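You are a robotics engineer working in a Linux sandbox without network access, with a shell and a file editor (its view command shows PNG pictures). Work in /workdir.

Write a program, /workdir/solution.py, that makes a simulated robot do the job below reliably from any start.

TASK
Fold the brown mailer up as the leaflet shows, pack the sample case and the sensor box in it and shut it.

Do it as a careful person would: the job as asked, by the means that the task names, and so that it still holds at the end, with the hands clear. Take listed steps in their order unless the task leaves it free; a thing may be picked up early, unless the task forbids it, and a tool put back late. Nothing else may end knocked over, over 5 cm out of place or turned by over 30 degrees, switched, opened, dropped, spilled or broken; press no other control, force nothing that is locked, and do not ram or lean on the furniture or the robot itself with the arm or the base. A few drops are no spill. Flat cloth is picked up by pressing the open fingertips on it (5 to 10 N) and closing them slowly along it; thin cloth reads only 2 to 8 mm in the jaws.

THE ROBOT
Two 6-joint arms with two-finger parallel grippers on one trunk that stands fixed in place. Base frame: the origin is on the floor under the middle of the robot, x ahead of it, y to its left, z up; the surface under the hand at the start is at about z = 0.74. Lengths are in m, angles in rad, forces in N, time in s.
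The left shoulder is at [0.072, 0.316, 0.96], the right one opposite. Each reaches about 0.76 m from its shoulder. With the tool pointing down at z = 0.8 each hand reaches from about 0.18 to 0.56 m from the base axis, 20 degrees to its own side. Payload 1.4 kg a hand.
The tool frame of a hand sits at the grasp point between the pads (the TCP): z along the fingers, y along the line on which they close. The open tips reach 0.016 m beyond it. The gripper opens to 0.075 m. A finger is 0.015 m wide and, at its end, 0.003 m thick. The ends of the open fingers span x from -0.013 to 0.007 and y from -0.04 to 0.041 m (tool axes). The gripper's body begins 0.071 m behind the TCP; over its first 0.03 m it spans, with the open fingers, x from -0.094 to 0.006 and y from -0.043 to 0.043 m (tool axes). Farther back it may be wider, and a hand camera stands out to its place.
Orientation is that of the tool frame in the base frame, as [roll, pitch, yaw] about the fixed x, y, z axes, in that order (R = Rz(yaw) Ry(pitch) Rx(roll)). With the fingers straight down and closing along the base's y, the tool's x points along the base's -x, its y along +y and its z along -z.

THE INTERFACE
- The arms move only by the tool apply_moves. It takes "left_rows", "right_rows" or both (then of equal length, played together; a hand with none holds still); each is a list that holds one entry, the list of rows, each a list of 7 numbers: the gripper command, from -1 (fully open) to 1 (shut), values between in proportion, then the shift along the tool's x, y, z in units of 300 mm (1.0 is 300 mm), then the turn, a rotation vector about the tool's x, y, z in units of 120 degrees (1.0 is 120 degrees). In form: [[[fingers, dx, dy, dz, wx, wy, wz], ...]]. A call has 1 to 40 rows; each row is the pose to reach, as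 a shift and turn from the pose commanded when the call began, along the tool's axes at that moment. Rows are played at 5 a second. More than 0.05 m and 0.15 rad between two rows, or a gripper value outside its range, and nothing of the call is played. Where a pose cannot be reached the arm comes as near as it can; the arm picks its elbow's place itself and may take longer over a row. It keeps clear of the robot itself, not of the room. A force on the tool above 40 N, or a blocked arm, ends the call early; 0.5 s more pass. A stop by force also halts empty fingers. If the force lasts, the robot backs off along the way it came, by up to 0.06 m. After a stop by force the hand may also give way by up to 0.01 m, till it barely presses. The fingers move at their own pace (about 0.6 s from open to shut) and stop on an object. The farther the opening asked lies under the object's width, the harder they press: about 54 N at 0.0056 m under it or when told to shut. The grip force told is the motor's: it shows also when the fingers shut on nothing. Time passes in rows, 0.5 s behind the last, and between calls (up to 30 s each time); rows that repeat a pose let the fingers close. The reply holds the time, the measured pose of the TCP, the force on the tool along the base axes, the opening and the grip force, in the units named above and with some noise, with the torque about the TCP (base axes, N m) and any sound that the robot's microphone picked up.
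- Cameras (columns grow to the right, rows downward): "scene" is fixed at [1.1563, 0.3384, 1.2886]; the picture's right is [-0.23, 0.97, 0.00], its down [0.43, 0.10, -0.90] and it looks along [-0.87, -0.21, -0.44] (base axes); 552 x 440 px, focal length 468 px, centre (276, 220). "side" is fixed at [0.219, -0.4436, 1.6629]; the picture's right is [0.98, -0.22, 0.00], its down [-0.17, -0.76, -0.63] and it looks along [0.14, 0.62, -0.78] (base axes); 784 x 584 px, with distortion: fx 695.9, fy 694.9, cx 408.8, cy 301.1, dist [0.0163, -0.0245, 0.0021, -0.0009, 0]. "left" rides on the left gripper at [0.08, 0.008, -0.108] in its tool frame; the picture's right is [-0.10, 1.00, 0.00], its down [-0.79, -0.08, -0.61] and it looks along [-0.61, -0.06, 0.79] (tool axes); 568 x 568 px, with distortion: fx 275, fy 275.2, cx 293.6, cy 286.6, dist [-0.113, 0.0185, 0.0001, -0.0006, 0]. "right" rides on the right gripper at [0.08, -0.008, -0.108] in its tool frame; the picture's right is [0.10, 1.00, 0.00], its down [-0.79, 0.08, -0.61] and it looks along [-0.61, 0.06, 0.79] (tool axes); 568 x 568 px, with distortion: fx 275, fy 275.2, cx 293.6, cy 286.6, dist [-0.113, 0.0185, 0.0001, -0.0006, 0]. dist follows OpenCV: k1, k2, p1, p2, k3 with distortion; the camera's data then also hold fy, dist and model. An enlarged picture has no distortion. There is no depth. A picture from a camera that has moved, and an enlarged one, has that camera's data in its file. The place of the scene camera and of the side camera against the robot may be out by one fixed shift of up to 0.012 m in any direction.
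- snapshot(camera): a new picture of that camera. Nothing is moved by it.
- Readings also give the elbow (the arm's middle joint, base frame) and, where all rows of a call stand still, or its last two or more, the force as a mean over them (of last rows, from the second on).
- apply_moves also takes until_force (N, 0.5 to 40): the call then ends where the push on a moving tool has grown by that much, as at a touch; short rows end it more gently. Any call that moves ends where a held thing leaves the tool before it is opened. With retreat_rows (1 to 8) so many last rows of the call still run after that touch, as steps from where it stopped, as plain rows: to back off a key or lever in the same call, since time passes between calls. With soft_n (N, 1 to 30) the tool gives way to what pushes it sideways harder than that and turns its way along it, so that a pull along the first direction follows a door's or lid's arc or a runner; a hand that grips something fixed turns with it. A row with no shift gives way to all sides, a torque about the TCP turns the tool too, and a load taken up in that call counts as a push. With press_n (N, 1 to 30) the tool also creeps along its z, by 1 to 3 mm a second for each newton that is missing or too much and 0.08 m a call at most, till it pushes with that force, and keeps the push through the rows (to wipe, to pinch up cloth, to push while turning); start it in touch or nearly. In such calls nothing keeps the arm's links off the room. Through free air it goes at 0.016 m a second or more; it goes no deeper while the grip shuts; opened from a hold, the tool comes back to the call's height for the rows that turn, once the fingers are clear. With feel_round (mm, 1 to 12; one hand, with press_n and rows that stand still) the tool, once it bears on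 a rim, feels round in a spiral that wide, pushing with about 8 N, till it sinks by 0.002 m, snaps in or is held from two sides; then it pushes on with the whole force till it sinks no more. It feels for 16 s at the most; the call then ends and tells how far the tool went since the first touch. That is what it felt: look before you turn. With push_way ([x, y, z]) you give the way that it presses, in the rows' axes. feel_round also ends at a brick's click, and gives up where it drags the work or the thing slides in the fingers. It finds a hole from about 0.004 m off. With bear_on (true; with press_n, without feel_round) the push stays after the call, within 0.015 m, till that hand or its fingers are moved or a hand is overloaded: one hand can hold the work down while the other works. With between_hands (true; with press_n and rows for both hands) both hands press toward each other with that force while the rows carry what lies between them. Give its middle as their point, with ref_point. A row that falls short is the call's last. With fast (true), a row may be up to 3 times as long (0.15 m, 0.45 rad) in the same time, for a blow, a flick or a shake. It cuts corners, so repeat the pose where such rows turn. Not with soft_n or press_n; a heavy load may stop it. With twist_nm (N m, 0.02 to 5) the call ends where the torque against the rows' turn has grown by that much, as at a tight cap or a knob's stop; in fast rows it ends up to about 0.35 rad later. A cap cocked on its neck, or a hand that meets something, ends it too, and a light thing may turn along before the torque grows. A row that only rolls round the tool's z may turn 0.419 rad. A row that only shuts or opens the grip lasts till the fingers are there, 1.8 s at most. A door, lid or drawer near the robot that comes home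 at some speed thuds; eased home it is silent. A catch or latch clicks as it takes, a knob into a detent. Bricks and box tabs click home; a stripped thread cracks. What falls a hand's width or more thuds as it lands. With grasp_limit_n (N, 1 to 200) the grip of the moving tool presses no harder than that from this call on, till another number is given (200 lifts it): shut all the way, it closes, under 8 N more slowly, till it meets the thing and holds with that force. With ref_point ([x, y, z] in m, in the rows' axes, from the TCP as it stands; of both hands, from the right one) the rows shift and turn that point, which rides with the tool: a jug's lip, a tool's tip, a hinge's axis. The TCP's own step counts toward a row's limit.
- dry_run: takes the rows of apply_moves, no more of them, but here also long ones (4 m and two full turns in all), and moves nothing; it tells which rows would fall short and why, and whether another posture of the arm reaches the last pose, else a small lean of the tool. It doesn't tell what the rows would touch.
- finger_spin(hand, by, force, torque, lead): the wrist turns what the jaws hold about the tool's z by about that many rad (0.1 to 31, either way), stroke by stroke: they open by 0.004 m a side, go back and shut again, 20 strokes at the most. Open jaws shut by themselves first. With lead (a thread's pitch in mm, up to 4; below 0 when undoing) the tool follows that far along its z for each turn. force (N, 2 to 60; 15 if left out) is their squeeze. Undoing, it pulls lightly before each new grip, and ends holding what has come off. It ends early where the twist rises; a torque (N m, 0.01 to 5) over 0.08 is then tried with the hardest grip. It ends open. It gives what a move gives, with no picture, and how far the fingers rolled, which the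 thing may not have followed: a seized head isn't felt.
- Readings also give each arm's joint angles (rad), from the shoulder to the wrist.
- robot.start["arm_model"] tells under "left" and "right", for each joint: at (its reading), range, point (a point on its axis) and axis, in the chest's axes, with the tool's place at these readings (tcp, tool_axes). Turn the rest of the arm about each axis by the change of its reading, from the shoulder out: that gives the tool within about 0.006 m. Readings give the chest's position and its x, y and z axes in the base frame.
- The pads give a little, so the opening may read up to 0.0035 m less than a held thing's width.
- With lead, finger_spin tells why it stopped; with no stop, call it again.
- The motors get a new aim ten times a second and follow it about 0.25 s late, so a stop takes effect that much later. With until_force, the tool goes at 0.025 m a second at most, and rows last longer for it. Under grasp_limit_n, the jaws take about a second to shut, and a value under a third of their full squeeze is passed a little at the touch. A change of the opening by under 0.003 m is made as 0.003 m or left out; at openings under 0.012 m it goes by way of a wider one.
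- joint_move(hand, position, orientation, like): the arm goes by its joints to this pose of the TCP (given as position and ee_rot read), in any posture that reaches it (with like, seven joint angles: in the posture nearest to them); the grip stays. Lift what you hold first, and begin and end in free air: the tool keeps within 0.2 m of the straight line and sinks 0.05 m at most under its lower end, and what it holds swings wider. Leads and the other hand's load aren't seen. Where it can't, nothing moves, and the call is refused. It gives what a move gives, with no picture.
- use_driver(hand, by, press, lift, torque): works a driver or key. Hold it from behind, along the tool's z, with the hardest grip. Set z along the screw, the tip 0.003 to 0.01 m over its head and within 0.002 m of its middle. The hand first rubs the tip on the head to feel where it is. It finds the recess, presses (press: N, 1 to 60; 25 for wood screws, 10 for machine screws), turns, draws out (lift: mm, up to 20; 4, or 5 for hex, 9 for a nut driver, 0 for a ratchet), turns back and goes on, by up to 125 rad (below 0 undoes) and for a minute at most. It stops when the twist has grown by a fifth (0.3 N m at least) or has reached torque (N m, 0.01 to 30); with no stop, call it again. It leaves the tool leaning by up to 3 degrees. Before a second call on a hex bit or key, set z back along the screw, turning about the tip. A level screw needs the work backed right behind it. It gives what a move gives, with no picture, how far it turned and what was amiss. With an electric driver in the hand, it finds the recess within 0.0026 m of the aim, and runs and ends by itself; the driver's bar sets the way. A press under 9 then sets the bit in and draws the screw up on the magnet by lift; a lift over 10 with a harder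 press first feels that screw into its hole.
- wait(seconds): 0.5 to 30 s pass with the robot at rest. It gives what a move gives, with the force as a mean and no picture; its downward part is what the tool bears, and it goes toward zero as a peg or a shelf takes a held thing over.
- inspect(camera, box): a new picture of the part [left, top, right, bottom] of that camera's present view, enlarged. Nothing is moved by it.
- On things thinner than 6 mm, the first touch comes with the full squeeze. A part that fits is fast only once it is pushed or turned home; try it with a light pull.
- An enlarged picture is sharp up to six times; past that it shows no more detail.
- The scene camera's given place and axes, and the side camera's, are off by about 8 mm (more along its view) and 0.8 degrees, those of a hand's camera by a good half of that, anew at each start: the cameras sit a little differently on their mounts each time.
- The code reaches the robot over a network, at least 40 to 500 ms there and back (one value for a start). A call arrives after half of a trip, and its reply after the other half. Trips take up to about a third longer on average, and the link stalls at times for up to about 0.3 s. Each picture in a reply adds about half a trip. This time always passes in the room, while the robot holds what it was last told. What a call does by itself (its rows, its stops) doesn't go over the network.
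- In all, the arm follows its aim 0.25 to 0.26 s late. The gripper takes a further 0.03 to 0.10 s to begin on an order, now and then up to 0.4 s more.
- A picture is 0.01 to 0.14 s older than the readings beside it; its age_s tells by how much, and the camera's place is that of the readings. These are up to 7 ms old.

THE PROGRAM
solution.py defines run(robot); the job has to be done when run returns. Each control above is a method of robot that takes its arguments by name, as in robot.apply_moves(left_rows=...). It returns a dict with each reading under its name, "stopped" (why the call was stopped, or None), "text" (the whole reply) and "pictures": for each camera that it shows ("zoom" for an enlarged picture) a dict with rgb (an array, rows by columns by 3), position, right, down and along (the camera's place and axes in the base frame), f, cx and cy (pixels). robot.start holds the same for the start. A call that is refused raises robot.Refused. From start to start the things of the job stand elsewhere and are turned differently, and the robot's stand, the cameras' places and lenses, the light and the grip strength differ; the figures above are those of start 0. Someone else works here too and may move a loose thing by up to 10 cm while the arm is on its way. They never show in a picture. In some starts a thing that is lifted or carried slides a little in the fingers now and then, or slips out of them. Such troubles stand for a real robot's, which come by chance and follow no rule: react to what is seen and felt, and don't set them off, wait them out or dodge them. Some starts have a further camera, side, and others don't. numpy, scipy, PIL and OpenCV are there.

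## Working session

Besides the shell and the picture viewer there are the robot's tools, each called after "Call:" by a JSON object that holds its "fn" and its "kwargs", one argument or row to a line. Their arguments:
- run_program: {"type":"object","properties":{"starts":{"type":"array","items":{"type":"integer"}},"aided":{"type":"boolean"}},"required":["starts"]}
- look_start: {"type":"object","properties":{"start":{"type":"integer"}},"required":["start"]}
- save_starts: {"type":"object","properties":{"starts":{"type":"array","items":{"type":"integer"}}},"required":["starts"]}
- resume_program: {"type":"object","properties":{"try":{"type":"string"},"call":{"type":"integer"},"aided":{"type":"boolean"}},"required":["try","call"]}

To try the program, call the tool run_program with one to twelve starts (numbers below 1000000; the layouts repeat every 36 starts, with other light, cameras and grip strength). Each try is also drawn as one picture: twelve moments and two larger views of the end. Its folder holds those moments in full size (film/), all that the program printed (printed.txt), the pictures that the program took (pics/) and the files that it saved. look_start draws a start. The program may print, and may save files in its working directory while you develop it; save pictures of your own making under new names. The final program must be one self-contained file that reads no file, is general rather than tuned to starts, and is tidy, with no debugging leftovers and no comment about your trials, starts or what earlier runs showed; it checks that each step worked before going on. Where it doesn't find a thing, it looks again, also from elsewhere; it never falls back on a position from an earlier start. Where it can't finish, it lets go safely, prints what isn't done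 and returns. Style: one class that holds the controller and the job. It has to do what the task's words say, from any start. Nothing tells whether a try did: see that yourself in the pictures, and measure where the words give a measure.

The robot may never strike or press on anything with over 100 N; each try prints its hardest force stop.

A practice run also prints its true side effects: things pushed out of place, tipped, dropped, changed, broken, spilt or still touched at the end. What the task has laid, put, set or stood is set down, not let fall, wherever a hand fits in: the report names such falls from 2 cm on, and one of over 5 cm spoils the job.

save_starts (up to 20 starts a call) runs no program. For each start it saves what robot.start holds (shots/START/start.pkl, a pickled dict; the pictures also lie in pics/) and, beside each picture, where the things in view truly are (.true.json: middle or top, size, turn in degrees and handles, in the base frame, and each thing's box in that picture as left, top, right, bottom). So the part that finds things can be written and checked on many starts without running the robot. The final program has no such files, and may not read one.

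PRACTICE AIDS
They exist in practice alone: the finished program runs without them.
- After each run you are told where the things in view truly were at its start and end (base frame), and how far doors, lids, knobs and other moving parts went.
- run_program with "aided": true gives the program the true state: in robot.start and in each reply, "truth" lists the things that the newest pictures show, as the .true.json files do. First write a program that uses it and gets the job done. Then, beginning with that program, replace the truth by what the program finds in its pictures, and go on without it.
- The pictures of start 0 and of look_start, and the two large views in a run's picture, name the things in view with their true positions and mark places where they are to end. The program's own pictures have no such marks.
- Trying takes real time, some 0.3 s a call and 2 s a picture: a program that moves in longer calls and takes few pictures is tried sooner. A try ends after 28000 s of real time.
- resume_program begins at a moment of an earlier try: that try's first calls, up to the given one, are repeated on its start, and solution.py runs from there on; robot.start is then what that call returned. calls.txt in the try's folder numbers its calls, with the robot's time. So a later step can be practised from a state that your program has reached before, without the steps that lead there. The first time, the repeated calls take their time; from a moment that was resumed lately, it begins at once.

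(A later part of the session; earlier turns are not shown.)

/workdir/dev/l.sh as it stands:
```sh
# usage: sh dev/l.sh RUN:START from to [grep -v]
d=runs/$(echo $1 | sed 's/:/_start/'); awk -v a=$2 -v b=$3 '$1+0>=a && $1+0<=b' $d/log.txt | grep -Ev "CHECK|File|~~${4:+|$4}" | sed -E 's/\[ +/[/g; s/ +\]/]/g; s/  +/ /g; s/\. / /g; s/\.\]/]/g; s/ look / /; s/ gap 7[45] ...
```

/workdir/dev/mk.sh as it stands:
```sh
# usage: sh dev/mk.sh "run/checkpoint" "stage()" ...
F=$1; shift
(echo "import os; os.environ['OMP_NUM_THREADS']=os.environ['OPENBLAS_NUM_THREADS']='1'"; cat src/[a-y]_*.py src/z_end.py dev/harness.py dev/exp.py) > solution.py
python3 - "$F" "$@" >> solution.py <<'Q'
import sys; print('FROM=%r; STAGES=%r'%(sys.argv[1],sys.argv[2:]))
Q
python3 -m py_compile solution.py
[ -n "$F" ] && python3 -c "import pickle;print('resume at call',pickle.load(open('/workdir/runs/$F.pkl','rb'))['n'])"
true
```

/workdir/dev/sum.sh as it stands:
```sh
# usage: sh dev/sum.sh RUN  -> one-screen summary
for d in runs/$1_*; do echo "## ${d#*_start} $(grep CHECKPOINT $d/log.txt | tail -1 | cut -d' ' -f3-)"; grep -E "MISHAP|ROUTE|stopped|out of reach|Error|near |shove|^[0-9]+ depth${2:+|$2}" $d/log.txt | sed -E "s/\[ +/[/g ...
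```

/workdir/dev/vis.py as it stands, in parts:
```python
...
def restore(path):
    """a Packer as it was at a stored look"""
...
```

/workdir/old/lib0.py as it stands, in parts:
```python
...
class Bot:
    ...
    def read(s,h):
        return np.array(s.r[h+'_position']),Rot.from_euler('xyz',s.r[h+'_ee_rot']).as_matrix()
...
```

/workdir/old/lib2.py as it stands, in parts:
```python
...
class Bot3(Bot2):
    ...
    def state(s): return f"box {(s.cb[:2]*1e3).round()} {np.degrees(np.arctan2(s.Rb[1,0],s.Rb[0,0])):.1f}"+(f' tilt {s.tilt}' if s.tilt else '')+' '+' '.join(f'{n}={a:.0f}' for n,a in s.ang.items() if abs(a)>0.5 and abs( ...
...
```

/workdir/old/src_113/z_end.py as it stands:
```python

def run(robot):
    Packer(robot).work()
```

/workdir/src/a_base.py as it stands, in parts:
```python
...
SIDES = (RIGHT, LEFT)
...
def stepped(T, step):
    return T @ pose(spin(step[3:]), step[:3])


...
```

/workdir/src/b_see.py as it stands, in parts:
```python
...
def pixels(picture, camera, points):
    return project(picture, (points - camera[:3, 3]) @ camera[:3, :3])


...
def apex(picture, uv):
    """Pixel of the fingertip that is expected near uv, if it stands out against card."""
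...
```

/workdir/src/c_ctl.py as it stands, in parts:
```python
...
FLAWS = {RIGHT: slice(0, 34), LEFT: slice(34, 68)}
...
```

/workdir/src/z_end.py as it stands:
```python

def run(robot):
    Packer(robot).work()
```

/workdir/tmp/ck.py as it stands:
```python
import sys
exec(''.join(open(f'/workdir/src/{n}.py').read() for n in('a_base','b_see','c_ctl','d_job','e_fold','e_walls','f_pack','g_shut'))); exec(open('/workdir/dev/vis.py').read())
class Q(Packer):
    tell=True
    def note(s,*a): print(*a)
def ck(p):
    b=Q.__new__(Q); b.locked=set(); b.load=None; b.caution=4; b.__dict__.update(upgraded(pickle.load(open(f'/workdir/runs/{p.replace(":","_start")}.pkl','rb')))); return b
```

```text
truly, at the end (base frame, m): brown mailer middle [0.398, -0.009, 0.741], turned -86.0 degrees; sample case middle [0.367, -0.018, 0.752], turned 96.0 degrees; brown mailer inside top [0.402, -0.009, 0.743], turned -86.0 degrees; sensor box middle [0.434, -0.015, 0.753], turned -87.0 degrees; brown mailer right wall top middle [0.404, -0.114, 0.806], turned to 92.8 degrees (shut 90.0, open 0.0); brown mailer left wall top middle [0.391, 0.096, 0.806], turned to 93.1 degrees (shut 90.0, open 0.0); brown mailer right outer wall middle [0.405, -0.118, 0.774], turned to 89.6 degrees (shut 90.0, open 0.0); brown mailer right front ear middle [0.368, -0.117, 0.773], turned to 89.6 degrees (shut 90.0, open 0.0); brown mailer right lid wing middle [0.404, -0.107, 0.78], turned to 89.1 degrees (shut 90.0, open 0.0); brown mailer right inner wall middle [0.404, -0.11, 0.774], turned to 86.6 degrees (shut 90.0, open 0.0); brown mailer right back ear middle [0.44, -0.112, 0.772], turned to 89.6 degrees (shut 90.0, open 0.0); brown mailer left outer wall middle [0.391, 0.099, 0.774], turned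 to 89.6 degrees (shut 90.0, open 0.0); brown mailer left lid wing middle [0.392, 0.088, 0.78], turned to 89.1 degrees (shut 90.0, open 0.0); brown mailer left inner wall middle [0.392, 0.092, 0.774], turned to 86.3 degrees (shut 90.0, open 0.0); brown mailer left front ear middle [0.354, 0.093, 0.773], turned to 89.6 degrees (shut 90.0, open 0.0); brown mailer left back ear middle [0.427, 0.098, 0.772], turned to 89.6 degrees (shut 90.0, open 0.0)
truly, parts that move: brown mailer left inner wall turns from 90 (shut) to 0 (open) degrees: 0 at the start, 0 to 111.5 on the way, 86.3 at the end; brown mailer left front ear turns from 90 (shut) to 0 (open) degrees: -0 at the start, -0 to 132.2 on the way, 89.6 at the end; brown mailer right inner wall turns from 90 (shut) to 0 (open) degrees: 0 at the start, 0 to 110.8 on the way, 86.6 at the end; brown mailer left wall top turns from 90 (shut) to 0 (open) degrees: 0 at the start, 0 to 98.1 on the way, 93.1 at the end; brown mailer right wall top turns from 90 (shut) to 0 (open) degrees: 0 at the start, 0 to 94.2 on the way, 92.8 at the end; brown mailer left outer wall turns from 90 (shut) to 0 (open) degrees: 0 at the start, 0 to 109.4 on the way, 89.6 at the end; brown mailer right outer wall turns from 90 (shut) to 0 (open) degrees: 0 at the start, 0 to 109.1 on the way, 89.6 at the end; brown mailer right front ear turns from 90 (shut) to 0 (open) degrees: -0 at the start, -0 to 130.2 on the way, 89.6 at the end
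The mailer is folded, packed and shut.

start 118: the program ran to its end; ended at 817 s after 388 calls; force stops 0; side effects: none; picture: runs/126_start118/film.png
truly, at the start (base frame, m): brown mailer middle [0.363, 0.046, 0.741], turned -61.0 degrees; sample case middle [0.341, 0.342, 0.749], turned -8.0 degrees; brown mailer inside top [0.367, 0.048, 0.743], turned -61.0 degrees; sensor box middle [0.374, -0.322, 0.75], turned -145.0 degrees; brown mailer left back ear middle [0.385, 0.211, 0.741], turned to 0.0 degrees (shut 90.0, open 0.0); brown mailer left outer wall middle [0.296, 0.17, 0.741], turned to 0.0 degrees (shut 90.0, open 0.0); brown mailer left wall top middle [0.279, 0.201, 0.741], turned to 0.0 degrees (shut 90.0, open 0.0); brown mailer left inner wall middle [0.262, 0.232, 0.741], turned to 0.0 degrees (shut 90.0, open 0.0); brown mailer front wall middle [0.276, -0.001, 0.741], turned to 0.0 degrees (shut 90.0, open 0.0); brown mailer right front ear middle [0.342, -0.119, 0.741], turned to -0.0 degrees (shut 90.0, open 0.0); brown mailer left front ear middle [0.213, 0.118, 0.741], turned to -0.0 degrees (shut 90.0, open 0.0); brown mailer left lid wing middle [0.479, 0.247, 0.741], turned to 0.0 degrees (shut 90.0, open 0.0); brown mailer back wall middle [0.45, 0.093, 0.741], turned to -0.0 degrees (shut 90.0, open 0.0); brown mailer right outer wall middle [0.43, -0.078, 0.741], turned to 0.0 degrees (shut 90.0, open 0.0); brown mailer lid middle [0.536, 0.14, 0.741], turned to -0.0 degrees (shut 90.0, open 0.0); brown mailer right wall top middle [0.448, -0.11, 0.741], turned to 0.0 degrees (shut 90.0, open 0.0)
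truly, at the end (base frame, m): brown mailer middle [0.405, -0.007, 0.741], turned -88.0 degrees; sample case middle [0.374, -0.013, 0.752], turned -86.0 degrees; brown mailer inside top [0.409, -0.007, 0.743], turned -88.0 degrees; sensor box middle [0.442, -0.012, 0.753], turned -88.0 degrees; brown mailer right wall top middle [0.409, -0.112, 0.806], turned to 93.4 degrees (shut 90.0, open 0.0); brown mailer left wall top middle [0.401, 0.098, 0.806], turned to 93.0 degrees (shut 90.0, open 0.0); brown mailer right outer wall middle [0.409, -0.115, 0.774], turned to 89.6 degrees (shut 90.0, open 0.0); brown mailer right front ear middle [0.372, -0.114, 0.773], turned to 89.6 degrees (shut 90.0, open 0.0); brown mailer right lid wing middle [0.409, -0.104, 0.78], turned to 89.1 degrees (shut 90.0, open 0.0); brown mailer right inner wall middle [0.409, -0.108, 0.774], turned to 86.0 degrees (shut 90.0, open 0.0); brown mailer left outer wall middle [0.401, 0.101, 0.774], turned to 89.6 degrees (shut 90.0, open 0.0); brown mailer left front ear middle [0.364, 0.097, 0.773], turned to 89.6 degrees (shut 90.0, open 0.0); brown mailer right back ear middle [0.445, -0.111, 0.772], turned to 89.6 degrees (shut 90.0, open 0.0); brown mailer left lid wing middle [0.401, 0.09, 0.78], turned to 89.1 degrees (shut 90.0, open 0.0); brown mailer left inner wall middle [0.401, 0.094, 0.774], turned to 86.3 degrees (shut 90.0, open 0.0); brown mailer left back ear middle [0.437, 0.099, 0.772], turned to 89.6 degrees (shut 90.0, open 0.0)
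truly, parts that move: brown mailer left back ear turns from 90 (shut) to 0 (open) degrees: 0 at the start, 0 to 128.6 on the way, 89.6 at the end; brown mailer left outer wall turns from 90 (shut) to 0 (open) degrees: 0 at the start, 0 to 110.5 on the way, 89.6 at the end; brown mailer left wall top turns from 90 (shut) to 0 (open) degrees: 0 at the start, 0 to 99.1 on the way, 93 at the end; brown mailer left inner wall turns from 90 (shut) to 0 (open) degrees: 0 at the start, 0 to 110.2 on the way, 86.3 at the end; brown mailer front wall turns from 90 (shut) to 0 (open) degrees: 0 at the start, 0 to 92 on the way, 89.2 at the end; brown mailer right front ear turns from 90 (shut) to 0 (open) degrees: -0 at the start, -0 to 131.4 on the way, 89.6 at the end; brown mailer left front ear turns from 90 (shut) to 0 (open) degrees: -0 at the start, -0 to 132 on the way, 89.6 at the end; brown mailer left lid wing turns from 90 (shut) to 0 (open) degrees: 0 at the start, -1.3 to 92.8 on the way, 89.1 at the end
The mailer is folded, packed and shut.

start 119: the program ran to its end; ended at 871 s after 392 calls; force stops 0; side effects: none; picture: runs/126_start119/film.png
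truly, at the start (base frame, m): brown mailer middle [0.374, 0.139, 0.741], turned -111.0 degrees; sample case middle [0.532, 0.398, 0.749], turned -174.0 degrees; brown mailer inside top [0.377, 0.138, 0.743], turned -111.0 degrees; sensor box middle [0.441, -0.214, 0.75], turned 60.0 degrees; brown mailer right wall top middle [0.311, -0.026, 0.741], turned to 0.0 degrees (shut 90.0, open 0.0); brown mailer right inner wall middle [0.298, -0.059, 0.741], turned to 0.0 degrees (shut 90.0, open 0.0); brown mailer right outer wall middle [0.324, 0.008, 0.741], turned to 0.0 degrees (shut 90.0, open 0.0); brown mailer right front ear middle [0.234, 0.048, 0.741], turned to -0.0 degrees (shut 90.0, open 0.0); brown mailer right back ear middle [0.417, -0.021, 0.741], turned to 0.0 degrees (shut 90.0, open 0.0); brown mailer front wall middle [0.281, 0.175, 0.741], turned to 0.0 degrees (shut 90.0, open 0.0); brown mailer left front ear middle [0.33, 0.3, 0.741], turned to -0.0 degrees (shut 90.0, open 0.0); brown mailer back wall middle [0.466, 0.104, 0.741], turned to -0.0 degrees (shut 90.0, open 0.0); brown mailer right lid wing middle [0.515, -0.044, 0.741], turned to 0.0 degrees (shut 90.0, open 0.0); brown mailer left inner wall middle [0.449, 0.338, 0.741], turned to 0.0 degrees (shut 90.0, open 0.0); brown mailer left wall top middle [0.437, 0.305, 0.741], turned to 0.0 degrees (shut 90.0, open 0.0); brown mailer left outer wall middle [0.424, 0.271, 0.741], turned to 0.0 degrees (shut 90.0, open 0.0)
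truly, at the end (base frame, m): brown mailer middle [0.403, -0.007, 0.741], turned -88.0 degrees; sample case middle [0.373, -0.012, 0.752], turned 93.0 degrees; brown mailer inside top [0.407, -0.007, 0.743], turned -88.0 degrees; sensor box middle [0.441, -0.015, 0.753], turned -87.0 degrees; brown mailer right wall top middle [0.406, -0.112, 0.806], turned to 92.8 degrees (shut 90.0, open 0.0); brown mailer left wall top middle [0.4, 0.098, 0.806], turned to 93.4 degrees (shut 90.0, open 0.0); brown mailer right outer wall middle [0.406, -0.116, 0.774], turned to 89.6 degrees (shut 90.0, open 0.0); brown mailer right front ear middle [0.369, -0.113, 0.773], turned to 89.6 degrees (shut 90.0, open 0.0); brown mailer right lid wing middle [0.406, -0.104, 0.78], turned to 89.1 degrees (shut 90.0, open 0.0); brown mailer right inner wall middle [0.406, -0.108, 0.774], turned to 86.5 degrees (shut 90.0, open 0.0); brown mailer right back ear middle [0.442, -0.111, 0.772], turned to 89.6 degrees (shut 90.0, open 0.0); brown mailer left outer wall middle [0.4, 0.101, 0.774], turned to 89.6 degrees (shut 90.0, open 0.0); brown mailer left front ear middle [0.363, 0.097, 0.773], turned to 89.6 degrees (shut 90.0, open 0.0); brown mailer left lid wing middle [0.4, 0.09, 0.78], turned to 89.1 degrees (shut 90.0, open 0.0); brown mailer left inner wall middle [0.4, 0.094, 0.774], turned to 86.0 degrees (shut 90.0, open 0.0); brown mailer left back ear middle [0.436, 0.099, 0.772], turned to 89.6 degrees (shut 90.0, open 0.0)
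truly, parts that move: brown mailer right wall top turns from 90 (shut) to 0 (open) degrees: 0 at the start, 0 to 94.2 on the way, 92.8 at the end; brown mailer right inner wall turns from 90 (shut) to 0 (open) degrees: 0 at the start, 0 to 111 on the way, 86.5 at the end; brown mailer right outer wall turns from 90 (shut) to 0 (open) degrees: 0 at the start, 0 to 110.3 on the way, 89.6 at the end; brown mailer right front ear turns from 90 (shut) to 0 (open) degrees: -0 at the start, -0 to 131.1 on the way, 89.6 at the end; brown mailer right back ear turns from 90 (shut) to 0 (open) degrees: 0 at the start, 0 to 131.2 on the way, 89.6 at the end; brown mailer front wall turns from 90 (shut) to 0 (open) degrees: 0 at the start, 0 to 92 on the way, 89.2 at the end; brown mailer left front ear turns from 90 (shut) to 0 (open) degrees: -0 at the start, -0 to 131.2 on the way, 89.6 at the end; brown mailer back wall turns from 90 (shut) to 0 (open) degrees: -0 at the start, -0 to 92 on the way, 91.2 at the end
The mailer is folded, packed and shut.

start 120: the program ran to its end; ended at 916 s after 381 calls; force stops 0; side effects: none; picture: runs/126_start120/film.png
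truly, at the start (base frame, m): brown mailer middle [0.394, 0.183, 0.741], turned -57.0 degrees; sample case middle [0.486, 0.523, 0.749], turned -7.0 degrees; brown mailer inside top [0.397, 0.186, 0.743], turned -57.0 degrees; sensor box middle [0.362, -0.11, 0.75], turned 92.0 degrees; brown mailer right front ear middle [0.386, 0.017, 0.741], turned to -0.0 degrees (shut 90.0, open 0.0); brown mailer front wall middle [0.311, 0.129, 0.741], turned to 0.0 degrees (shut 90.0, open 0.0); brown mailer right outer wall middle [0.471, 0.066, 0.741], turned to 0.0 degrees (shut 90.0, open 0.0); brown mailer right wall top middle [0.491, 0.036, 0.741], turned to 0.0 degrees (shut 90.0, open 0.0); brown mailer right inner wall middle [0.51, 0.006, 0.741], turned to 0.0 degrees (shut 90.0, open 0.0); brown mailer left front ear middle [0.238, 0.242, 0.741], turned to -0.0 degrees (shut 90.0, open 0.0); brown mailer left inner wall middle [0.277, 0.361, 0.741], turned to 0.0 degrees (shut 90.0, open 0.0); brown mailer left wall top middle [0.297, 0.331, 0.741], turned to 0.0 degrees (shut 90.0, open 0.0); brown mailer right back ear middle [0.55, 0.124, 0.741], turned to 0.0 degrees (shut 90.0, open 0.0); brown mailer left outer wall middle [0.316, 0.301, 0.741], turned to 0.0 degrees (shut 90.0, open 0.0); brown mailer back wall middle [0.477, 0.238, 0.741], turned to -0.0 degrees (shut 90.0, open 0.0); brown mailer left back ear middle [0.401, 0.35, 0.741], turned to 0.0 degrees (shut 90.0, open 0.0)
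truly, at the end (base frame, m): brown mailer middle [0.399, -0.005, 0.741], turned -88.0 degrees; sample case middle [0.368, -0.023, 0.752], turned -86.0 degrees; sensor box middle [0.435, -0.013, 0.753], turned -88.0 degrees; brown mailer right wall top middle [0.403, -0.111, 0.806], turned to 93.0 degrees (shut 90.0, open 0.0); brown mailer left wall top middle [0.394, 0.1, 0.806], turned to 93.1 degrees (shut 90.0, open 0.0); brown mailer right outer wall middle [0.403, -0.114, 0.774], turned to 89.6 degrees (shut 90.0, open 0.0); brown mailer right front ear middle [0.366, -0.112, 0.773], turned to 89.6 degrees (shut 90.0, open 0.0); brown mailer right lid wing middle [0.403, -0.103, 0.78], turned to 89.1 degrees (shut 90.0, open 0.0); brown mailer right inner wall middle [0.403, -0.107, 0.774], turned to 86.4 degrees (shut 90.0, open 0.0); brown mailer left outer wall middle [0.394, 0.103, 0.774], turned to 89.6 degrees (shut 90.0, open 0.0); brown mailer left lid wing middle [0.394, 0.092, 0.78], turned to 89.1 degrees (shut 90.0, open 0.0); brown mailer left front ear middle [0.357, 0.098, 0.773], turned to 89.6 degrees (shut 90.0, open 0.0); brown mailer left inner wall middle [0.394, 0.096, 0.774], turned to 86.3 degrees (shut 90.0, open 0.0); brown mailer left back ear middle [0.43, 0.101, 0.772], turned to 89.6 degrees (shut 90.0, open 0.0); brown mailer lid middle [0.399, -0.005, 0.804], turned to 90.9 degrees (shut 90.0, open 0.0); brown mailer front wall middle [0.332, -0.008, 0.774], turned to 89.2 degrees (shut 90.0, open 0.0)
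truly, parts that move: brown mailer right front ear turns from 90 (shut) to 0 (open) degrees: -0 at the start, -0 to 125.3 on the way, 89.6 at the end; brown mailer front wall turns from 90 (shut) to 0 (open) degrees: 0 at the start, -0.7 to 92 on the way, 89.2 at the end; brown mailer right outer wall turns from 90 (shut) to 0 (open) degrees: 0 at the start, 0 to 109.6 on the way, 89.6 at the end; brown mailer right wall top turns from 90 (shut) to 0 (open) degrees: 0 at the start, 0 to 99.2 on the way, 93 at the end; brown mailer right inner wall turns from 90 (shut) to 0 (open) degrees: 0 at the start, 0 to 109.2 on the way, 86.4 at the end; brown mailer left front ear turns from 90 (shut) to 0 (open) degrees: -0 at the start, -0 to 130.8 on the way, 89.6 at the end; brown mailer left inner wall turns from 90 (shut) to 0 (open) degrees: 0 at the start, 0 to 108.8 on the way, 86.3 at the end; brown mailer left wall top turns from 90 (shut) to 0 (open) degrees: 0 at the start, 0 to 100.1 on the way, 93.1 at the end
The mailer is folded, packed and shut.

start 121: the program ran to its end; ended at 1004 s after 428 calls; force stops 0; side effects: none; picture: runs/126_start121/film.png
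truly, at the start (base frame, m): brown mailer middle [0.413, 0.074, 0.741], turned -113.0 degrees; sample case middle [0.65, 0.413, 0.749], turned -91.0 degrees; brown mailer inside top [0.417, 0.073, 0.743], turned -113.0 degrees; sensor box middle [0.486, -0.326, 0.75], turned 124.0 degrees; brown mailer left front ear middle [0.376, 0.237, 0.741], turned to -0.0 degrees (shut 90.0, open 0.0); brown mailer left inner wall middle [0.496, 0.27, 0.741], turned to 0.0 degrees (shut 90.0, open 0.0); brown mailer left wall top middle [0.482, 0.237, 0.741], turned to 0.0 degrees (shut 90.0, open 0.0); brown mailer right inner wall middle [0.33, -0.121, 0.741], turned to 0.0 degrees (shut 90.0, open 0.0); brown mailer left outer wall middle [0.468, 0.204, 0.741], turned to 0.0 degrees (shut 90.0, open 0.0); brown mailer front wall middle [0.322, 0.113, 0.741], turned to 0.0 degrees (shut 90.0, open 0.0); brown mailer right wall top middle [0.344, -0.089, 0.741], turned to 0.0 degrees (shut 90.0, open 0.0)
truly, at the end (base frame, m): brown mailer middle [0.401, -0.008, 0.741], turned -89.0 degrees; sample case middle [0.37, -0.01, 0.752], turned 91.0 degrees; brown mailer inside top [0.405, -0.008, 0.743], turned -89.0 degrees; sensor box middle [0.438, -0.01, 0.753], turned -90.0 degrees; brown mailer right wall top middle [0.403, -0.113, 0.806], turned to 93.4 degrees (shut 90.0, open 0.0); brown mailer left wall top middle [0.399, 0.098, 0.806], turned to 93.7 degrees (shut 90.0, open 0.0); brown mailer right outer wall middle [0.403, -0.116, 0.774], turned to 89.6 degrees (shut 90.0, open 0.0); brown mailer right front ear middle [0.366, -0.113, 0.773], turned to 89.6 degrees (shut 90.0, open 0.0); brown mailer right lid wing middle [0.402, -0.105, 0.78], turned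 to 89.1 degrees (shut 90.0, open 0.0); brown mailer right inner wall middle [0.403, -0.109, 0.774], turned to 85.9 degrees (shut 90.0, open 0.0); brown mailer left outer wall middle [0.399, 0.101, 0.774], turned to 89.6 degrees (shut 90.0, open 0.0); brown mailer right back ear middle [0.439, -0.112, 0.772], turned to 89.6 degrees (shut 90.0, open 0.0); brown mailer left front ear middle [0.362, 0.097, 0.773], turned to 89.6 degrees (shut 90.0, open 0.0); brown mailer left lid wing middle [0.399, 0.09, 0.78], turned to 89.1 degrees (shut 90.0, open 0.0); brown mailer left inner wall middle [0.399, 0.094, 0.774], turned to 85.7 degrees (shut 90.0, open 0.0); brown mailer left back ear middle [0.435, 0.098, 0.772], turned to 89.6 degrees (shut 90.0, open 0.0)
truly, parts that move: brown mailer left front ear turns from 90 (shut) to 0 (open) degrees: -0 at the start, -0 to 130 on the way, 89.6 at the end; brown mailer left inner wall turns from 90 (shut) to 0 (open) degrees: 0 at the start, 0 to 108 on the way, 85.7 at the end; brown mailer left wall top turns from 90 (shut) to 0 (open) degrees: 0 at the start, 0 to 99.1 on the way, 93.7 at the end; brown mailer right inner wall turns from 90 (shut) to 0 (open) degrees: 0 at the start, 0 to 110.9 on the way, 85.9 at the end; brown mailer left outer wall turns from 90 (shut) to 0 (open) degrees: 0 at the start, 0 to 109.1 on the way, 89.6 at the end; brown mailer front wall turns from 90 (shut) to 0 (open) degrees: 0 at the start, -0.2 to 92 on the way, 89.2 at the end; brown mailer right wall top turns from 90 (shut) to 0 (open) degrees: 0 at the start, 0 to 97.7 on the way, 93.4 at the end; brown mailer right back ear turns from 90 (shut) to 0 (open) degrees: 0 at the start, 0 to 129.6 on the way, 89.6 at the end
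Trying again to fold the mailer up: the left side wall has been pressed flat.
The mailer is folded, packed and shut.
```

```bash
cd /workdir; ls runs/126_start112/film runs/126_start112/pics | head -24 | tr '\n' ' '; cat > tmp/ends.py <<'E'
import sys,glob,cv2,numpy as np
ims=[]
for d in sorted(glob.glob(f'runs/{sys.argv[1]}_start*')):
    f=sorted(glob.glob(d+'/pics/*_right.png')+glob.glob(d+'/pics/*_right.jpg'),key=lambda p:int(p.split('/')[-1].split('_')[0]))[-1]
    im=cv2.imread(f); im=cv2.resize(im[40:400,120:568],(280,225),interpolation=cv2.INTER_AREA)
    cv2.putText(im,d.split('start')[1],(4,18),0,0.6,(0,0,255),2); ims.append(im)
while len(ims)%4: ims.append(0*ims[0])
cv2.imwrite('tmp/a.png',np.vstack([np.hstack(ims[i:i+4]) for i in range(0,len(ims),4)]))
E
python3 tmp/ends.py 126
```

```text
runs/126_start112/film: 00_0s.png 01_45s.png 02_78s.png 03_128s.png 04_166s.png 05_231s.png 06_290s.png 07_407s.png 08_508s.png 09_708s.png 10_836s.png 11_935s.png  runs/126_start112/pics: 000_left.json 000_left.png 000_right.json 000_right.png 000_scene.json 000_scene.png 000_side.json 000_side.png 005_right.json 
```

View /workdir/tmp/a.png

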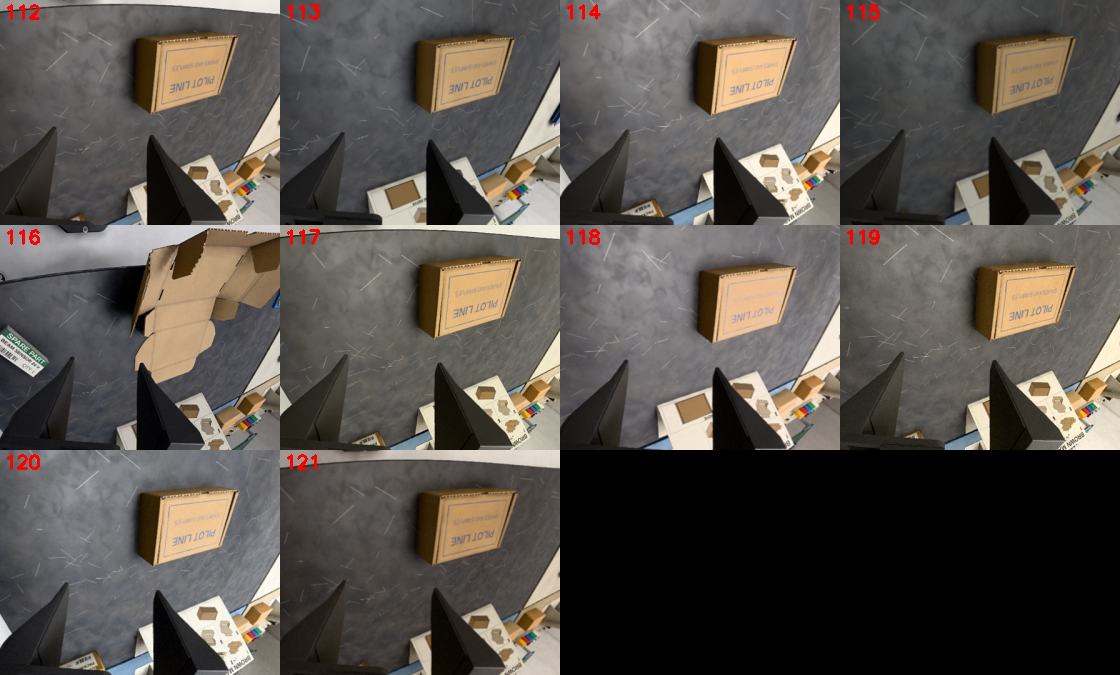

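```bash
cd /workdir && sh dev/mk.sh "" "survey()" "clear_away()" "attempt('c',b.crease_blank,6)" "attempt('f',b.fold_tray,4)"; grep -n "FROM=" solution.py | tail -1; tail -3 runs/126_start116/calls.txt
```

```text
2366:FROM=''; STAGES=['survey()', 'clear_away()', "attempt('c',b.crease_blank,6)", "attempt('f',b.fold_tray,4)"]
441 1197.6 s snapshot
442 1202.3 s apply_moves
443 1203.6 s apply_moves
```

Call:
{"fn": "run_program", "kwargs": {
  "starts": [116,113,121],
  "aided": true
}}

```text
start 116: the program ran to its end; ended at 344 s after 99 calls; force stops 0; side effects: none; picture: runs/127_start116/film.png
truly, at the start (base frame, m): brown mailer middle [0.535, 0.203, 0.741], turned 97.0 degrees; sample case middle [0.545, 0.495, 0.749], turned -177.0 degrees; brown mailer inside top [0.531, 0.202, 0.743], turned 97.0 degrees; sensor box middle [0.704, -0.14, 0.75], turned 39.0 degrees; brown mailer right lid wing middle [0.324, 0.299, 0.741], turned to 0.0 degrees (shut 90.0, open 0.0); brown mailer right back ear middle [0.421, 0.325, 0.741], turned to 0.0 degrees (shut 90.0, open 0.0); brown mailer right inner wall middle [0.509, 0.413, 0.741], turned to 0.0 degrees (shut 90.0, open 0.0); brown mailer right wall top middle [0.513, 0.378, 0.741], turned to 0.0 degrees (shut 90.0, open 0.0); brown mailer tuck flap middle [0.247, 0.168, 0.741], turned to -0.0 degrees (shut 90.0, open 0.0)
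truly, at the end (base frame, m): brown mailer middle [0.535, 0.203, 0.741], turned 97.0 degrees; sample case middle [0.545, 0.495, 0.749], turned -177.0 degrees; brown mailer inside top [0.531, 0.202, 0.743], turned 97.0 degrees; sensor box middle [0.704, -0.14, 0.75], turned 39.0 degrees; brown mailer right lid wing middle [0.324, 0.299, 0.741], turned to 0.0 degrees (shut 90.0, open 0.0); brown mailer right back ear middle [0.421, 0.325, 0.741], turned to 0.0 degrees (shut 90.0, open 0.0); brown mailer back wall middle [0.436, 0.191, 0.741], turned to -0.0 degrees (shut 90.0, open 0.0); brown mailer lid middle [0.34, 0.179, 0.741], turned to -0.0 degrees (shut 90.0, open 0.0); brown mailer right outer wall middle [0.518, 0.343, 0.741], turned to 0.0 degrees (shut 90.0, open 0.0); brown mailer right wall top middle [0.513, 0.378, 0.741], turned to 0.0 degrees (shut 90.0, open 0.0); brown mailer right inner wall middle [0.509, 0.413, 0.741], turned to 0.0 degrees (shut 90.0, open 0.0); brown mailer tuck flap middle [0.247, 0.168, 0.741], turned to -0.0 degrees (shut 90.0, open 0.0); brown mailer left lid wing middle [0.353, 0.058, 0.741], turned to 0.0 degrees (shut 90.0, open 0.0); brown mailer right front ear middle [0.616, 0.348, 0.741], turned to -0.0 degrees (shut 90.0, open 0.0); brown mailer left back ear middle [0.454, 0.057, 0.741], turned to 0.0 degrees (shut 90.0, open 0.0); brown mailer front wall middle [0.633, 0.215, 0.741], turned to 0.0 degrees (shut 90.0, open 0.0)
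truly, parts that move: brown mailer right lid wing turns from 90 (shut) to 0 (open) degrees: 0 at the start, 0 to 0 on the way, 0 at the end; brown mailer right back ear turns from 90 (shut) to 0 (open) degrees: 0 at the start, 0 to 0 on the way, 0 at the end; brown mailer right inner wall turns from 90 (shut) to 0 (open) degrees: 0 at the start, 0 to 0 on the way, 0 at the end; brown mailer right wall top turns from 90 (shut) to 0 (open) degrees: 0 at the start, 0 to 0 on the way, 0 at the end; brown mailer tuck flap turns from 90 (shut) to 0 (open) degrees: -0 at the start, -0 to -0 on the way, -0 at the end; brown mailer left inner wall turns from 90 (shut) to 0 (open) degrees: 0 at the start, 0 to 0 on the way, 0 at the end; brown mailer left lid wing turns from 90 (shut) to 0 (open) degrees: 0 at the start, 0 to 0 on the way, 0 at the end; brown mailer left back ear turns from 90 (shut) to 0 (open) degrees: 0 at the start, 0 to 0 on the way, 0 at the end
Trying again to measure the hands against the blank: the fingertips did not show.
Trying again to measure the hands against the blank: the fingertips did not show.
Trying again to measure the hands against the blank: the fingertips did not show.
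mpt('measure the hands against the blank', lambda: self.calibrate(s, 3))
                                                                ~~~~~~~~~~~~~~^^^^^^
  File "solution.py", line 1193, in calibrate
    raise RuntimeError('the fingertips did not show')
RuntimeError: the fingertips did not show

start 113: the program ran to its end; ended at 795 s after 337 calls; force stops 0; side effects: none; picture: runs/127_start113/film.png
truly, at the start (base frame, m): brown mailer middle [0.41, 0.002, 0.741], turned -56.0 degrees; sample case middle [0.559, 0.329, 0.749], turned 37.0 degrees; brown mailer inside top [0.413, 0.004, 0.743], turned -56.0 degrees; sensor box middle [0.484, -0.3, 0.75], turned 126.0 degrees; brown mailer front wall middle [0.328, -0.054, 0.741], turned to 0.0 degrees (shut 90.0, open 0.0); brown mailer right front ear middle [0.405, -0.165, 0.741], turned to -0.0 degrees (shut 90.0, open 0.0); brown mailer right outer wall middle [0.49, -0.115, 0.741], turned to 0.0 degrees (shut 90.0, open 0.0); brown mailer left front ear middle [0.253, 0.058, 0.741], turned to -0.0 degrees (shut 90.0, open 0.0); brown mailer right wall top middle [0.51, -0.145, 0.741], turned to 0.0 degrees (shut 90.0, open 0.0); brown mailer right inner wall middle [0.53, -0.174, 0.741], turned to 0.0 degrees (shut 90.0, open 0.0); brown mailer left outer wall middle [0.331, 0.118, 0.741], turned to 0.0 degrees (shut 90.0, open 0.0); brown mailer back wall middle [0.492, 0.057, 0.741], turned to -0.0 degrees (shut 90.0, open 0.0); brown mailer right back ear middle [0.567, -0.055, 0.741], turned to 0.0 degrees (shut 90.0, open 0.0); brown mailer left wall top middle [0.31, 0.148, 0.741], turned to 0.0 degrees (shut 90.0, open 0.0); brown mailer left inner wall middle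 [0.291, 0.177, 0.741], turned to 0.0 degrees (shut 90.0, open 0.0); brown mailer left back ear middle [0.415, 0.168, 0.741], turned to 0.0 degrees (shut 90.0, open 0.0)
truly, at the end (base frame, m): brown mailer middle [0.365, -0.014, 0.741], turned -92.0 degrees; sample case middle [0.457, 0.393, 0.749], turned 31.0 degrees; brown mailer inside top [0.369, -0.014, 0.743], turned -92.0 degrees; sensor box middle [0.459, -0.398, 0.75], turned 121.0 degrees; brown mailer left lid wing middle [0.438, 0.105, 0.873], turned to 0.0 degrees (shut 90.0, open 0.0); brown mailer right lid wing middle [0.43, -0.137, 0.873], turned to -1.0 degrees (shut 90.0, open 0.0); brown mailer right wall top middle [0.361, -0.119, 0.806], turned to 93.8 degrees (shut 90.0, open 0.0); brown mailer left wall top middle [0.369, 0.092, 0.806], turned to 93.0 degrees (shut 90.0, open 0.0); brown mailer right front ear middle [0.324, -0.117, 0.773], turned to 89.6 degrees (shut 90.0, open 0.0); brown mailer right outer wall middle [0.361, -0.122, 0.774], turned to 89.6 degrees (shut 90.0, open 0.0); brown mailer right inner wall middle [0.361, -0.115, 0.774], turned to 85.6 degrees (shut 90.0, open 0.0); brown mailer left outer wall middle [0.369, 0.095, 0.774], turned to 89.6 degrees (shut 90.0, open 0.0); brown mailer left front ear middle [0.332, 0.093, 0.773], turned to 89.6 degrees (shut 90.0, open 0.0); brown mailer left inner wall middle [0.369, 0.088, 0.774], turned to 86.3 degrees (shut 90.0, open 0.0); brown mailer right back ear middle [0.398, -0.12, 0.773], turned to 89.6 degrees (shut 90.0, open 0.0); brown mailer left back ear middle [0.406, 0.09, 0.773], turned to 89.6 degrees (shut 90.0, open 0.0)
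truly, parts that move: brown mailer front wall turns from 90 (shut) to 0 (open) degrees: 0 at the start, -0.2 to 92 on the way, 89.4 at the end; brown mailer right front ear turns from 90 (shut) to 0 (open) degrees: -0 at the start, -0 to 131.1 on the way, 89.6 at the end; brown mailer right outer wall turns from 90 (shut) to 0 (open) degrees: 0 at the start, 0 to 109.5 on the way, 89.6 at the end; brown mailer left front ear turns from 90 (shut) to 0 (open) degrees: -0 at the start, -0 to 131.6 on the way, 89.6 at the end; brown mailer right wall top turns from 90 (shut) to 0 (open) degrees: 0 at the start, 0 to 99.1 on the way, 93.8 at the end; brown mailer right inner wall turns from 90 (shut) to 0 (open) degrees: 0 at the start, 0 to 110.7 on the way, 85.6 at the end; brown mailer left outer wall turns from 90 (shut) to 0 (open) degrees: 0 at the start, 0 to 110 on the way, 89.6 at the end; brown mailer back wall turns from 90 (shut) to 0 (open) degrees: -0 at the start, -0 to 92 on the way, 89.4 at the end
Trying again to f: the left side wall has been pressed flat.

start 121: the program ran to its end; ended at 686 s after 320 calls; force stops 0; side effects: none; picture: runs/127_start121/film.png
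truly, at the start (base frame, m): brown mailer middle [0.413, 0.074, 0.741], turned -113.0 degrees; sample case middle [0.65, 0.413, 0.749], turned -91.0 degrees; brown mailer inside top [0.417, 0.073, 0.743], turned -113.0 degrees; sensor box middle [0.486, -0.326, 0.75], turned 124.0 degrees; brown mailer left front ear middle [0.376, 0.237, 0.741], turned to -0.0 degrees (shut 90.0, open 0.0); brown mailer left inner wall middle [0.496, 0.27, 0.741], turned to 0.0 degrees (shut 90.0, open 0.0); brown mailer left wall top middle [0.482, 0.237, 0.741], turned to 0.0 degrees (shut 90.0, open 0.0); brown mailer right inner wall middle [0.33, -0.121, 0.741], turned to 0.0 degrees (shut 90.0, open 0.0); brown mailer left outer wall middle [0.468, 0.204, 0.741], turned to 0.0 degrees (shut 90.0, open 0.0); brown mailer front wall middle [0.322, 0.113, 0.741], turned to 0.0 degrees (shut 90.0, open 0.0); brown mailer right wall top middle [0.344, -0.089, 0.741], turned to 0.0 degrees (shut 90.0, open 0.0)
truly, at the end (base frame, m): brown mailer middle [0.363, -0.006, 0.742], turned -93.0 degrees; sample case middle [0.435, 0.45, 0.749], turned -90.0 degrees; brown mailer inside top [0.367, -0.007, 0.743], turned -93.0 degrees; sensor box middle [0.458, -0.395, 0.75], turned 120.0 degrees; brown mailer right lid wing middle [0.427, -0.131, 0.873], turned to -1.2 degrees (shut 90.0, open 0.0); brown mailer left lid wing middle [0.437, 0.112, 0.873], turned to -0.0 degrees (shut 90.0, open 0.0); brown mailer right wall top middle [0.359, -0.112, 0.806], turned to 93.7 degrees (shut 90.0, open 0.0); brown mailer left wall top middle [0.368, 0.099, 0.806], turned to 94.9 degrees (shut 90.0, open 0.0); brown mailer right outer wall middle [0.359, -0.115, 0.774], turned to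 89.6 degrees (shut 90.0, open 0.0); brown mailer left outer wall middle [0.368, 0.102, 0.774], turned to 89.6 degrees (shut 90.0, open 0.0); brown mailer right inner wall middle [0.359, -0.108, 0.774], turned to 85.7 degrees (shut 90.0, open 0.0); brown mailer left front ear middle [0.331, 0.1, 0.773], turned to 89.6 degrees (shut 90.0, open 0.0); brown mailer right front ear middle [0.322, -0.11, 0.773], turned to 89.6 degrees (shut 90.0, open 0.0); brown mailer left inner wall middle [0.368, 0.095, 0.774], turned to 85.4 degrees (shut 90.0, open 0.0); brown mailer right back ear middle [0.396, -0.113, 0.773], turned to 89.6 degrees (shut 90.0, open 0.0); brown mailer left back ear middle [0.405, 0.097, 0.773], turned to 89.6 degrees (shut 90.0, open 0.0)
truly, parts that move: brown mailer left front ear turns from 90 (shut) to 0 (open) degrees: -0 at the start, -0 to 129.7 on the way, 89.6 at the end; brown mailer left inner wall turns from 90 (shut) to 0 (open) degrees: 0 at the start, 0 to 107 on the way, 85.4 at the end; brown mailer left wall top turns from 90 (shut) to 0 (open) degrees: 0 at the start, 0 to 98.8 on the way, 94.9 at the end; brown mailer right inner wall turns from 90 (shut) to 0 (open) degrees: 0 at the start, 0 to 112 on the way, 85.7 at the end; brown mailer left outer wall turns from 90 (shut) to 0 (open) degrees: 0 at the start, 0 to 109 on the way, 89.6 at the end; brown mailer front wall turns from 90 (shut) to 0 (open) degrees: 0 at the start, -0.1 to 92 on the way, 89.4 at the end; brown mailer right wall top turns from 90 (shut) to 0 (open) degrees: 0 at the start, 0 to 97.4 on the way, 93.7 at the end; brown mailer right back ear turns from 90 (shut) to 0 (open) degrees: 0 at the start, 0 to 127.7 on the way, 89.6 at the end
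```

```bash
cd /workdir; sh dev/sum.sh 127 "over l|press l"
```

```text
## 113 attemptfbfold_tray4 t 794.6 real 937 cpu 95
34 depth 752.0
225 > left hand out of reach, approached as far as the arm can: row 4 (row 4: the arm would meet the other arm; short by 0.006 m and 0.017 r
226 over l err [-9.1 -0.5 -1.3] gap 67.9 rfe:88 ro:46 rr:5 ri:11 lo:34 lr:2 li:10
231 press l err [1.4 -3.9 3.3] gap 67.4 rfe:88 ro:46 rr:5 ri:11 lo:36 lr:2 li:10
281 MISHAP the left side wall has been pressed flat [fold_tray, f, latch, roll_side]
## 116 mishap99 t 343.5 real 360 cpu 150
18 MISHAP the fingertips did not show [<lambda>, calibrate]
45 MISHAP the fingertips did not show [<lambda>, calibrate]
72 MISHAP the fingertips did not show [<lambda>, calibrate]
99 MISHAP the fingertips did not show [<lambda>, calibrate]
 raise RuntimeError(the fingertips did not show)
RuntimeError: the fingertips did not show
## 121 attemptfbfold_tray4 t 685.8 real 808 cpu 51
34 depth 808.0
37 sample case near [693.2 483. -92.9] 0.81
239 over l err [0.1 -3. -2.3] gap 67.9 rfe:88 rbe:62 ro:44 rr:4 ri:11 lo:36 lr:4 li:10
244 press l err [1.5 -4. 2.6] gap 67.3 rfe:88 rbe:62 ro:44 rr:4 ri:11 lo:34 lr:4 li:10
```

```bash
cd /workdir; sed -n '/^def apex/,$p' src/b_see.py; W=200 sh dev/l.sh 127:116 8 18 | cut -c1-160; W=220 sh dev/l.sh 127:113 222 282 | grep -E " [lr] 0\.[0-9][0-9] d|out of reach|lo:" | cut -c1-220 | sed -n '1,3p;$p'; grep -E "^281 " runs/127_start113/log.txt | head -1 | cut -c1-260
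```

```text
def apex(picture, uv):
    """Pixel of the fingertip that is expected near uv, if it stands out against card."""
    left, top = np.rint(uv).astype(int) - 32
    window = cv2.resize(picture['rgb'][top:top + 76, left:left + 64, 0], None, fx=4, fy=4, interpolation=cv2.INTER_CUBIC)
    dark, light = np.percentile(window, [3, 75])
    _, labels = cv2.connectedComponents((window < (dark + light) / 2).astype('u1'))
    if light - dark < 70 or not labels[-1].any():
        return None
    finger = labels == np.bincount(labels[-1])[1:].argmax() + 1
    first = np.argmax(finger.sum(1) > 6)
    widths = finger[first:first + 48].sum(1) / 4
    if first == 0 or len(widths) < 48 or not (5 < widths[16] < 12 and 12 < widths[47] < 22):
        return None
    return np.array([left + (np.nonzero(finger[first:first + 8])[1].mean() + 0.5) / 4 - 0.5, top + first / 4 - 0.5])


11 r 0.98 d[9.2 6.6 8.6] box[514.9 206.6 100.7] e[-20.1 3.6 3.7]
11 r 0.97 d[1.7 -8.1 -2.4] box[534 196.6 96.7] e[-1 -6.4 -0.3]
11 r 0.94 d[-0.7 1.2 -1.4] box[535.1 198.4 96.7] e[0.1 -4.6 -0.3]
11 r 0.00 d[0 0 0] box[535.1 198.4 96.7] e[0.1 -4.6 -0.3]
13 tips 1 [-2.5 0.5 -0.4]
13 r 0.96 d[3 4.7 -2.1] box[537 195.6 96.6] e[2 -7.4 -0.4]
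15 tips 0 [-2.8 0.4 -0.6]
15 r 0.96 d[-1 -7.3 5.9] box[530.7 196.4 96.8] e[-4.3 -6.6 -0.2]
17 tips 0 [-2.7 1.4 -0.6]
17 r 0.92 d[-3.2 3.3 -3.7] box[531.7 200.6 97] e[-3.3 -2.4 0]
18 MISHAP the fingertips did not show ['<lambda>', 'calibrate']
224 l 0.88 d[-9.5 -0 0.3] box[364.9 -9.5 -90.1] e[-1.1 1.5 -1.1] front=92(0.9) rfe=84!88(-) ro=50!46(-) rr=18!5(-) ri=2!11(-) lfe=86(-) lr=16!3(-) li=15!12(-)
225 > left hand out of reach, approached as far as the arm can: row 4 (row 4: the arm would meet the other arm; short by 0.006 m and 0.017 rad)
226 over l err [-9.1 -0.5 -1.3] gap 67.9 rfe:88 ro:46 rr:5 ri:11 lo:34 lr:2 li:10
281 l 0.69 d[-2.4 3.3 0.4] box[361.8 -14.2 -92.6] e[0.8 -0.2 0.4] rr=94(0.7) ri=86(0.9) lo=17(0.4) lr=19!2(0.5) li=31!10(0.5)
281 look l 0.69 d[-2.4  3.3  0.4] box[361.8 -14.2 -92.6] e[ 0.8 -0.2  0.4] rr=94(0.7) ri=86(0.9) lo=17(0.4) lr=19!2(0.5) li=31!10(0.5)
```

```bash
cd /workdir && W=220 sh dev/l.sh 127:113 231 281 | grep -E "lo[:=]|==" | sed -E 's/d\[[^]]*\] //; s/ e\[[^]]*\]//' | cut -c1-140 | head -24; cat > tmp/t1.py <<'E'
exec(open('tmp/ck.py').read())
ims=[]
for n in (13,15,17):
    b,h,p=restore(f'runs/127_start116/looks/{n:04d}.pkl'); im=p['rgb'].copy()
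    for f in SIDES:
        uv=pixels(p,stepped(b.mount[h],b.state[FLAWS[h]][28:]),np.array([[6,f*38.7,15.7]]))[0]; print(n,uv,apex(p,uv))
    ims.append(cv2.resize(im[60:460,60:540],(400,333),interpolation=cv2.INTER_AREA))
cv2.imwrite('tmp/a.png',np.hstack(ims)[...,::-1])
E
python3 tmp/t1.py
```

```text
231 press l err [1.4 -3.9 3.3] gap 67.4 rfe:88 ro:46 rr:5 ri:11 lo:36 lr:2 li:10
235 r 0.81 box[365 -10.7 -90.8] rfe=90(0.8) ro=44(0.7) rr=18!5(-) ri=2!11(1.0) lo=45!36(1.0) lr=16!2(-) li=15!10(-)
237 pinch r err [-0.2 -6.2 -3.1] gap 2.2 box[364 -12 -91] rbe:75 rr:5 ri:11 lo:36 lr:2 li:10
238 top r err [4.2 -6.1 -5] gap 2.2 box[360 -15 -93] rbe:89 rr:5 ri:11 lbe:88 lo:37 lr:2
239 both l err [3.7 -7.7 0.8] gap 67.7 rbe:89 rr:5 ri:11 lbe:97 lo:37 lr:2
243 r 0.82 box[361.3 -13.2 -92.9] front=86(0.9) back=91(0.9) rfe=84(0.8) rbe=90(0.8) rr=17!5(-) ri=2!11(0.8) lfe=89(-) lbe=97(0.6) lo=40(0.9
243 == latch 1
245 r 0.88 box[362.2 -11.9 -93] rr=17!5(0.9) ri=2!11(0.8) lo=42!37(1.0) lr=16!2(-) li=15!10(-)
248 upright r err [9.3 -5.9 -6.7] gap 50.6 rfe:90 ro:90 ri:21 lo:37 lr:2
250 level r err [-0.3 -6 -2] gap 51.1 rfe:90 ro:90 rr:67 ri:24 lo:37 lr:2
253 ridge r err [-2.2 -7.2 -4.3] gap 51.8 rfe:90 ro:90 rr:99 ri:23 lo:37 lr:2
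255 past r err [-10.4 -2.9 -2.7] gap 36.0 rfe:90 ro:90 rr:99 ri:30 lo:37 lr:2
256 deep r err [-5.9 -3.6 -2.6] gap 39.4 rfe:90 ro:90 rr:99 ri:53 lo:37 lr:2
260 24 r err [1.3 -2.6 -7.3] gap 9.4 rfe:90 ro:90 rr:81 ri:100 lo:37 lr:2
268 seat r err [-2.6 -8.6 -3] gap 63.8 rfe:90 ro:90 rr:95 ri:86 lo:37 lr:2
271 r 0.80 box[362.8 -12.1 -93.1] rfe=90(-) ro=90(-) rr=90!94(0.6) ri=90(-) lo=42!37(-) lr=16!2(-) li=15!10(-)
275 seat r err [1.5 -6.6 -2] gap 63.6 rr:94 ri:86 lo:37 lr:2
278 == latch -1
281 l 0.69 box[361.8 -14.2 -92.6] rr=94(0.7) ri=86(0.9) lo=17(0.4) lr=19!2(0.5) li=31!10(0.5)
13 [373.14 259.66] [373.41 259.75]
13 [227.32 246.72] [217.35 248.5 ]
15 [373.07 259.8 ] None
15 [227.44 247.16] [217.28 248.5 ]
17 [372.88 259.83] [363.75 261.5 ]
17 [227.45 247.01] [217.32 248.5 ]
```

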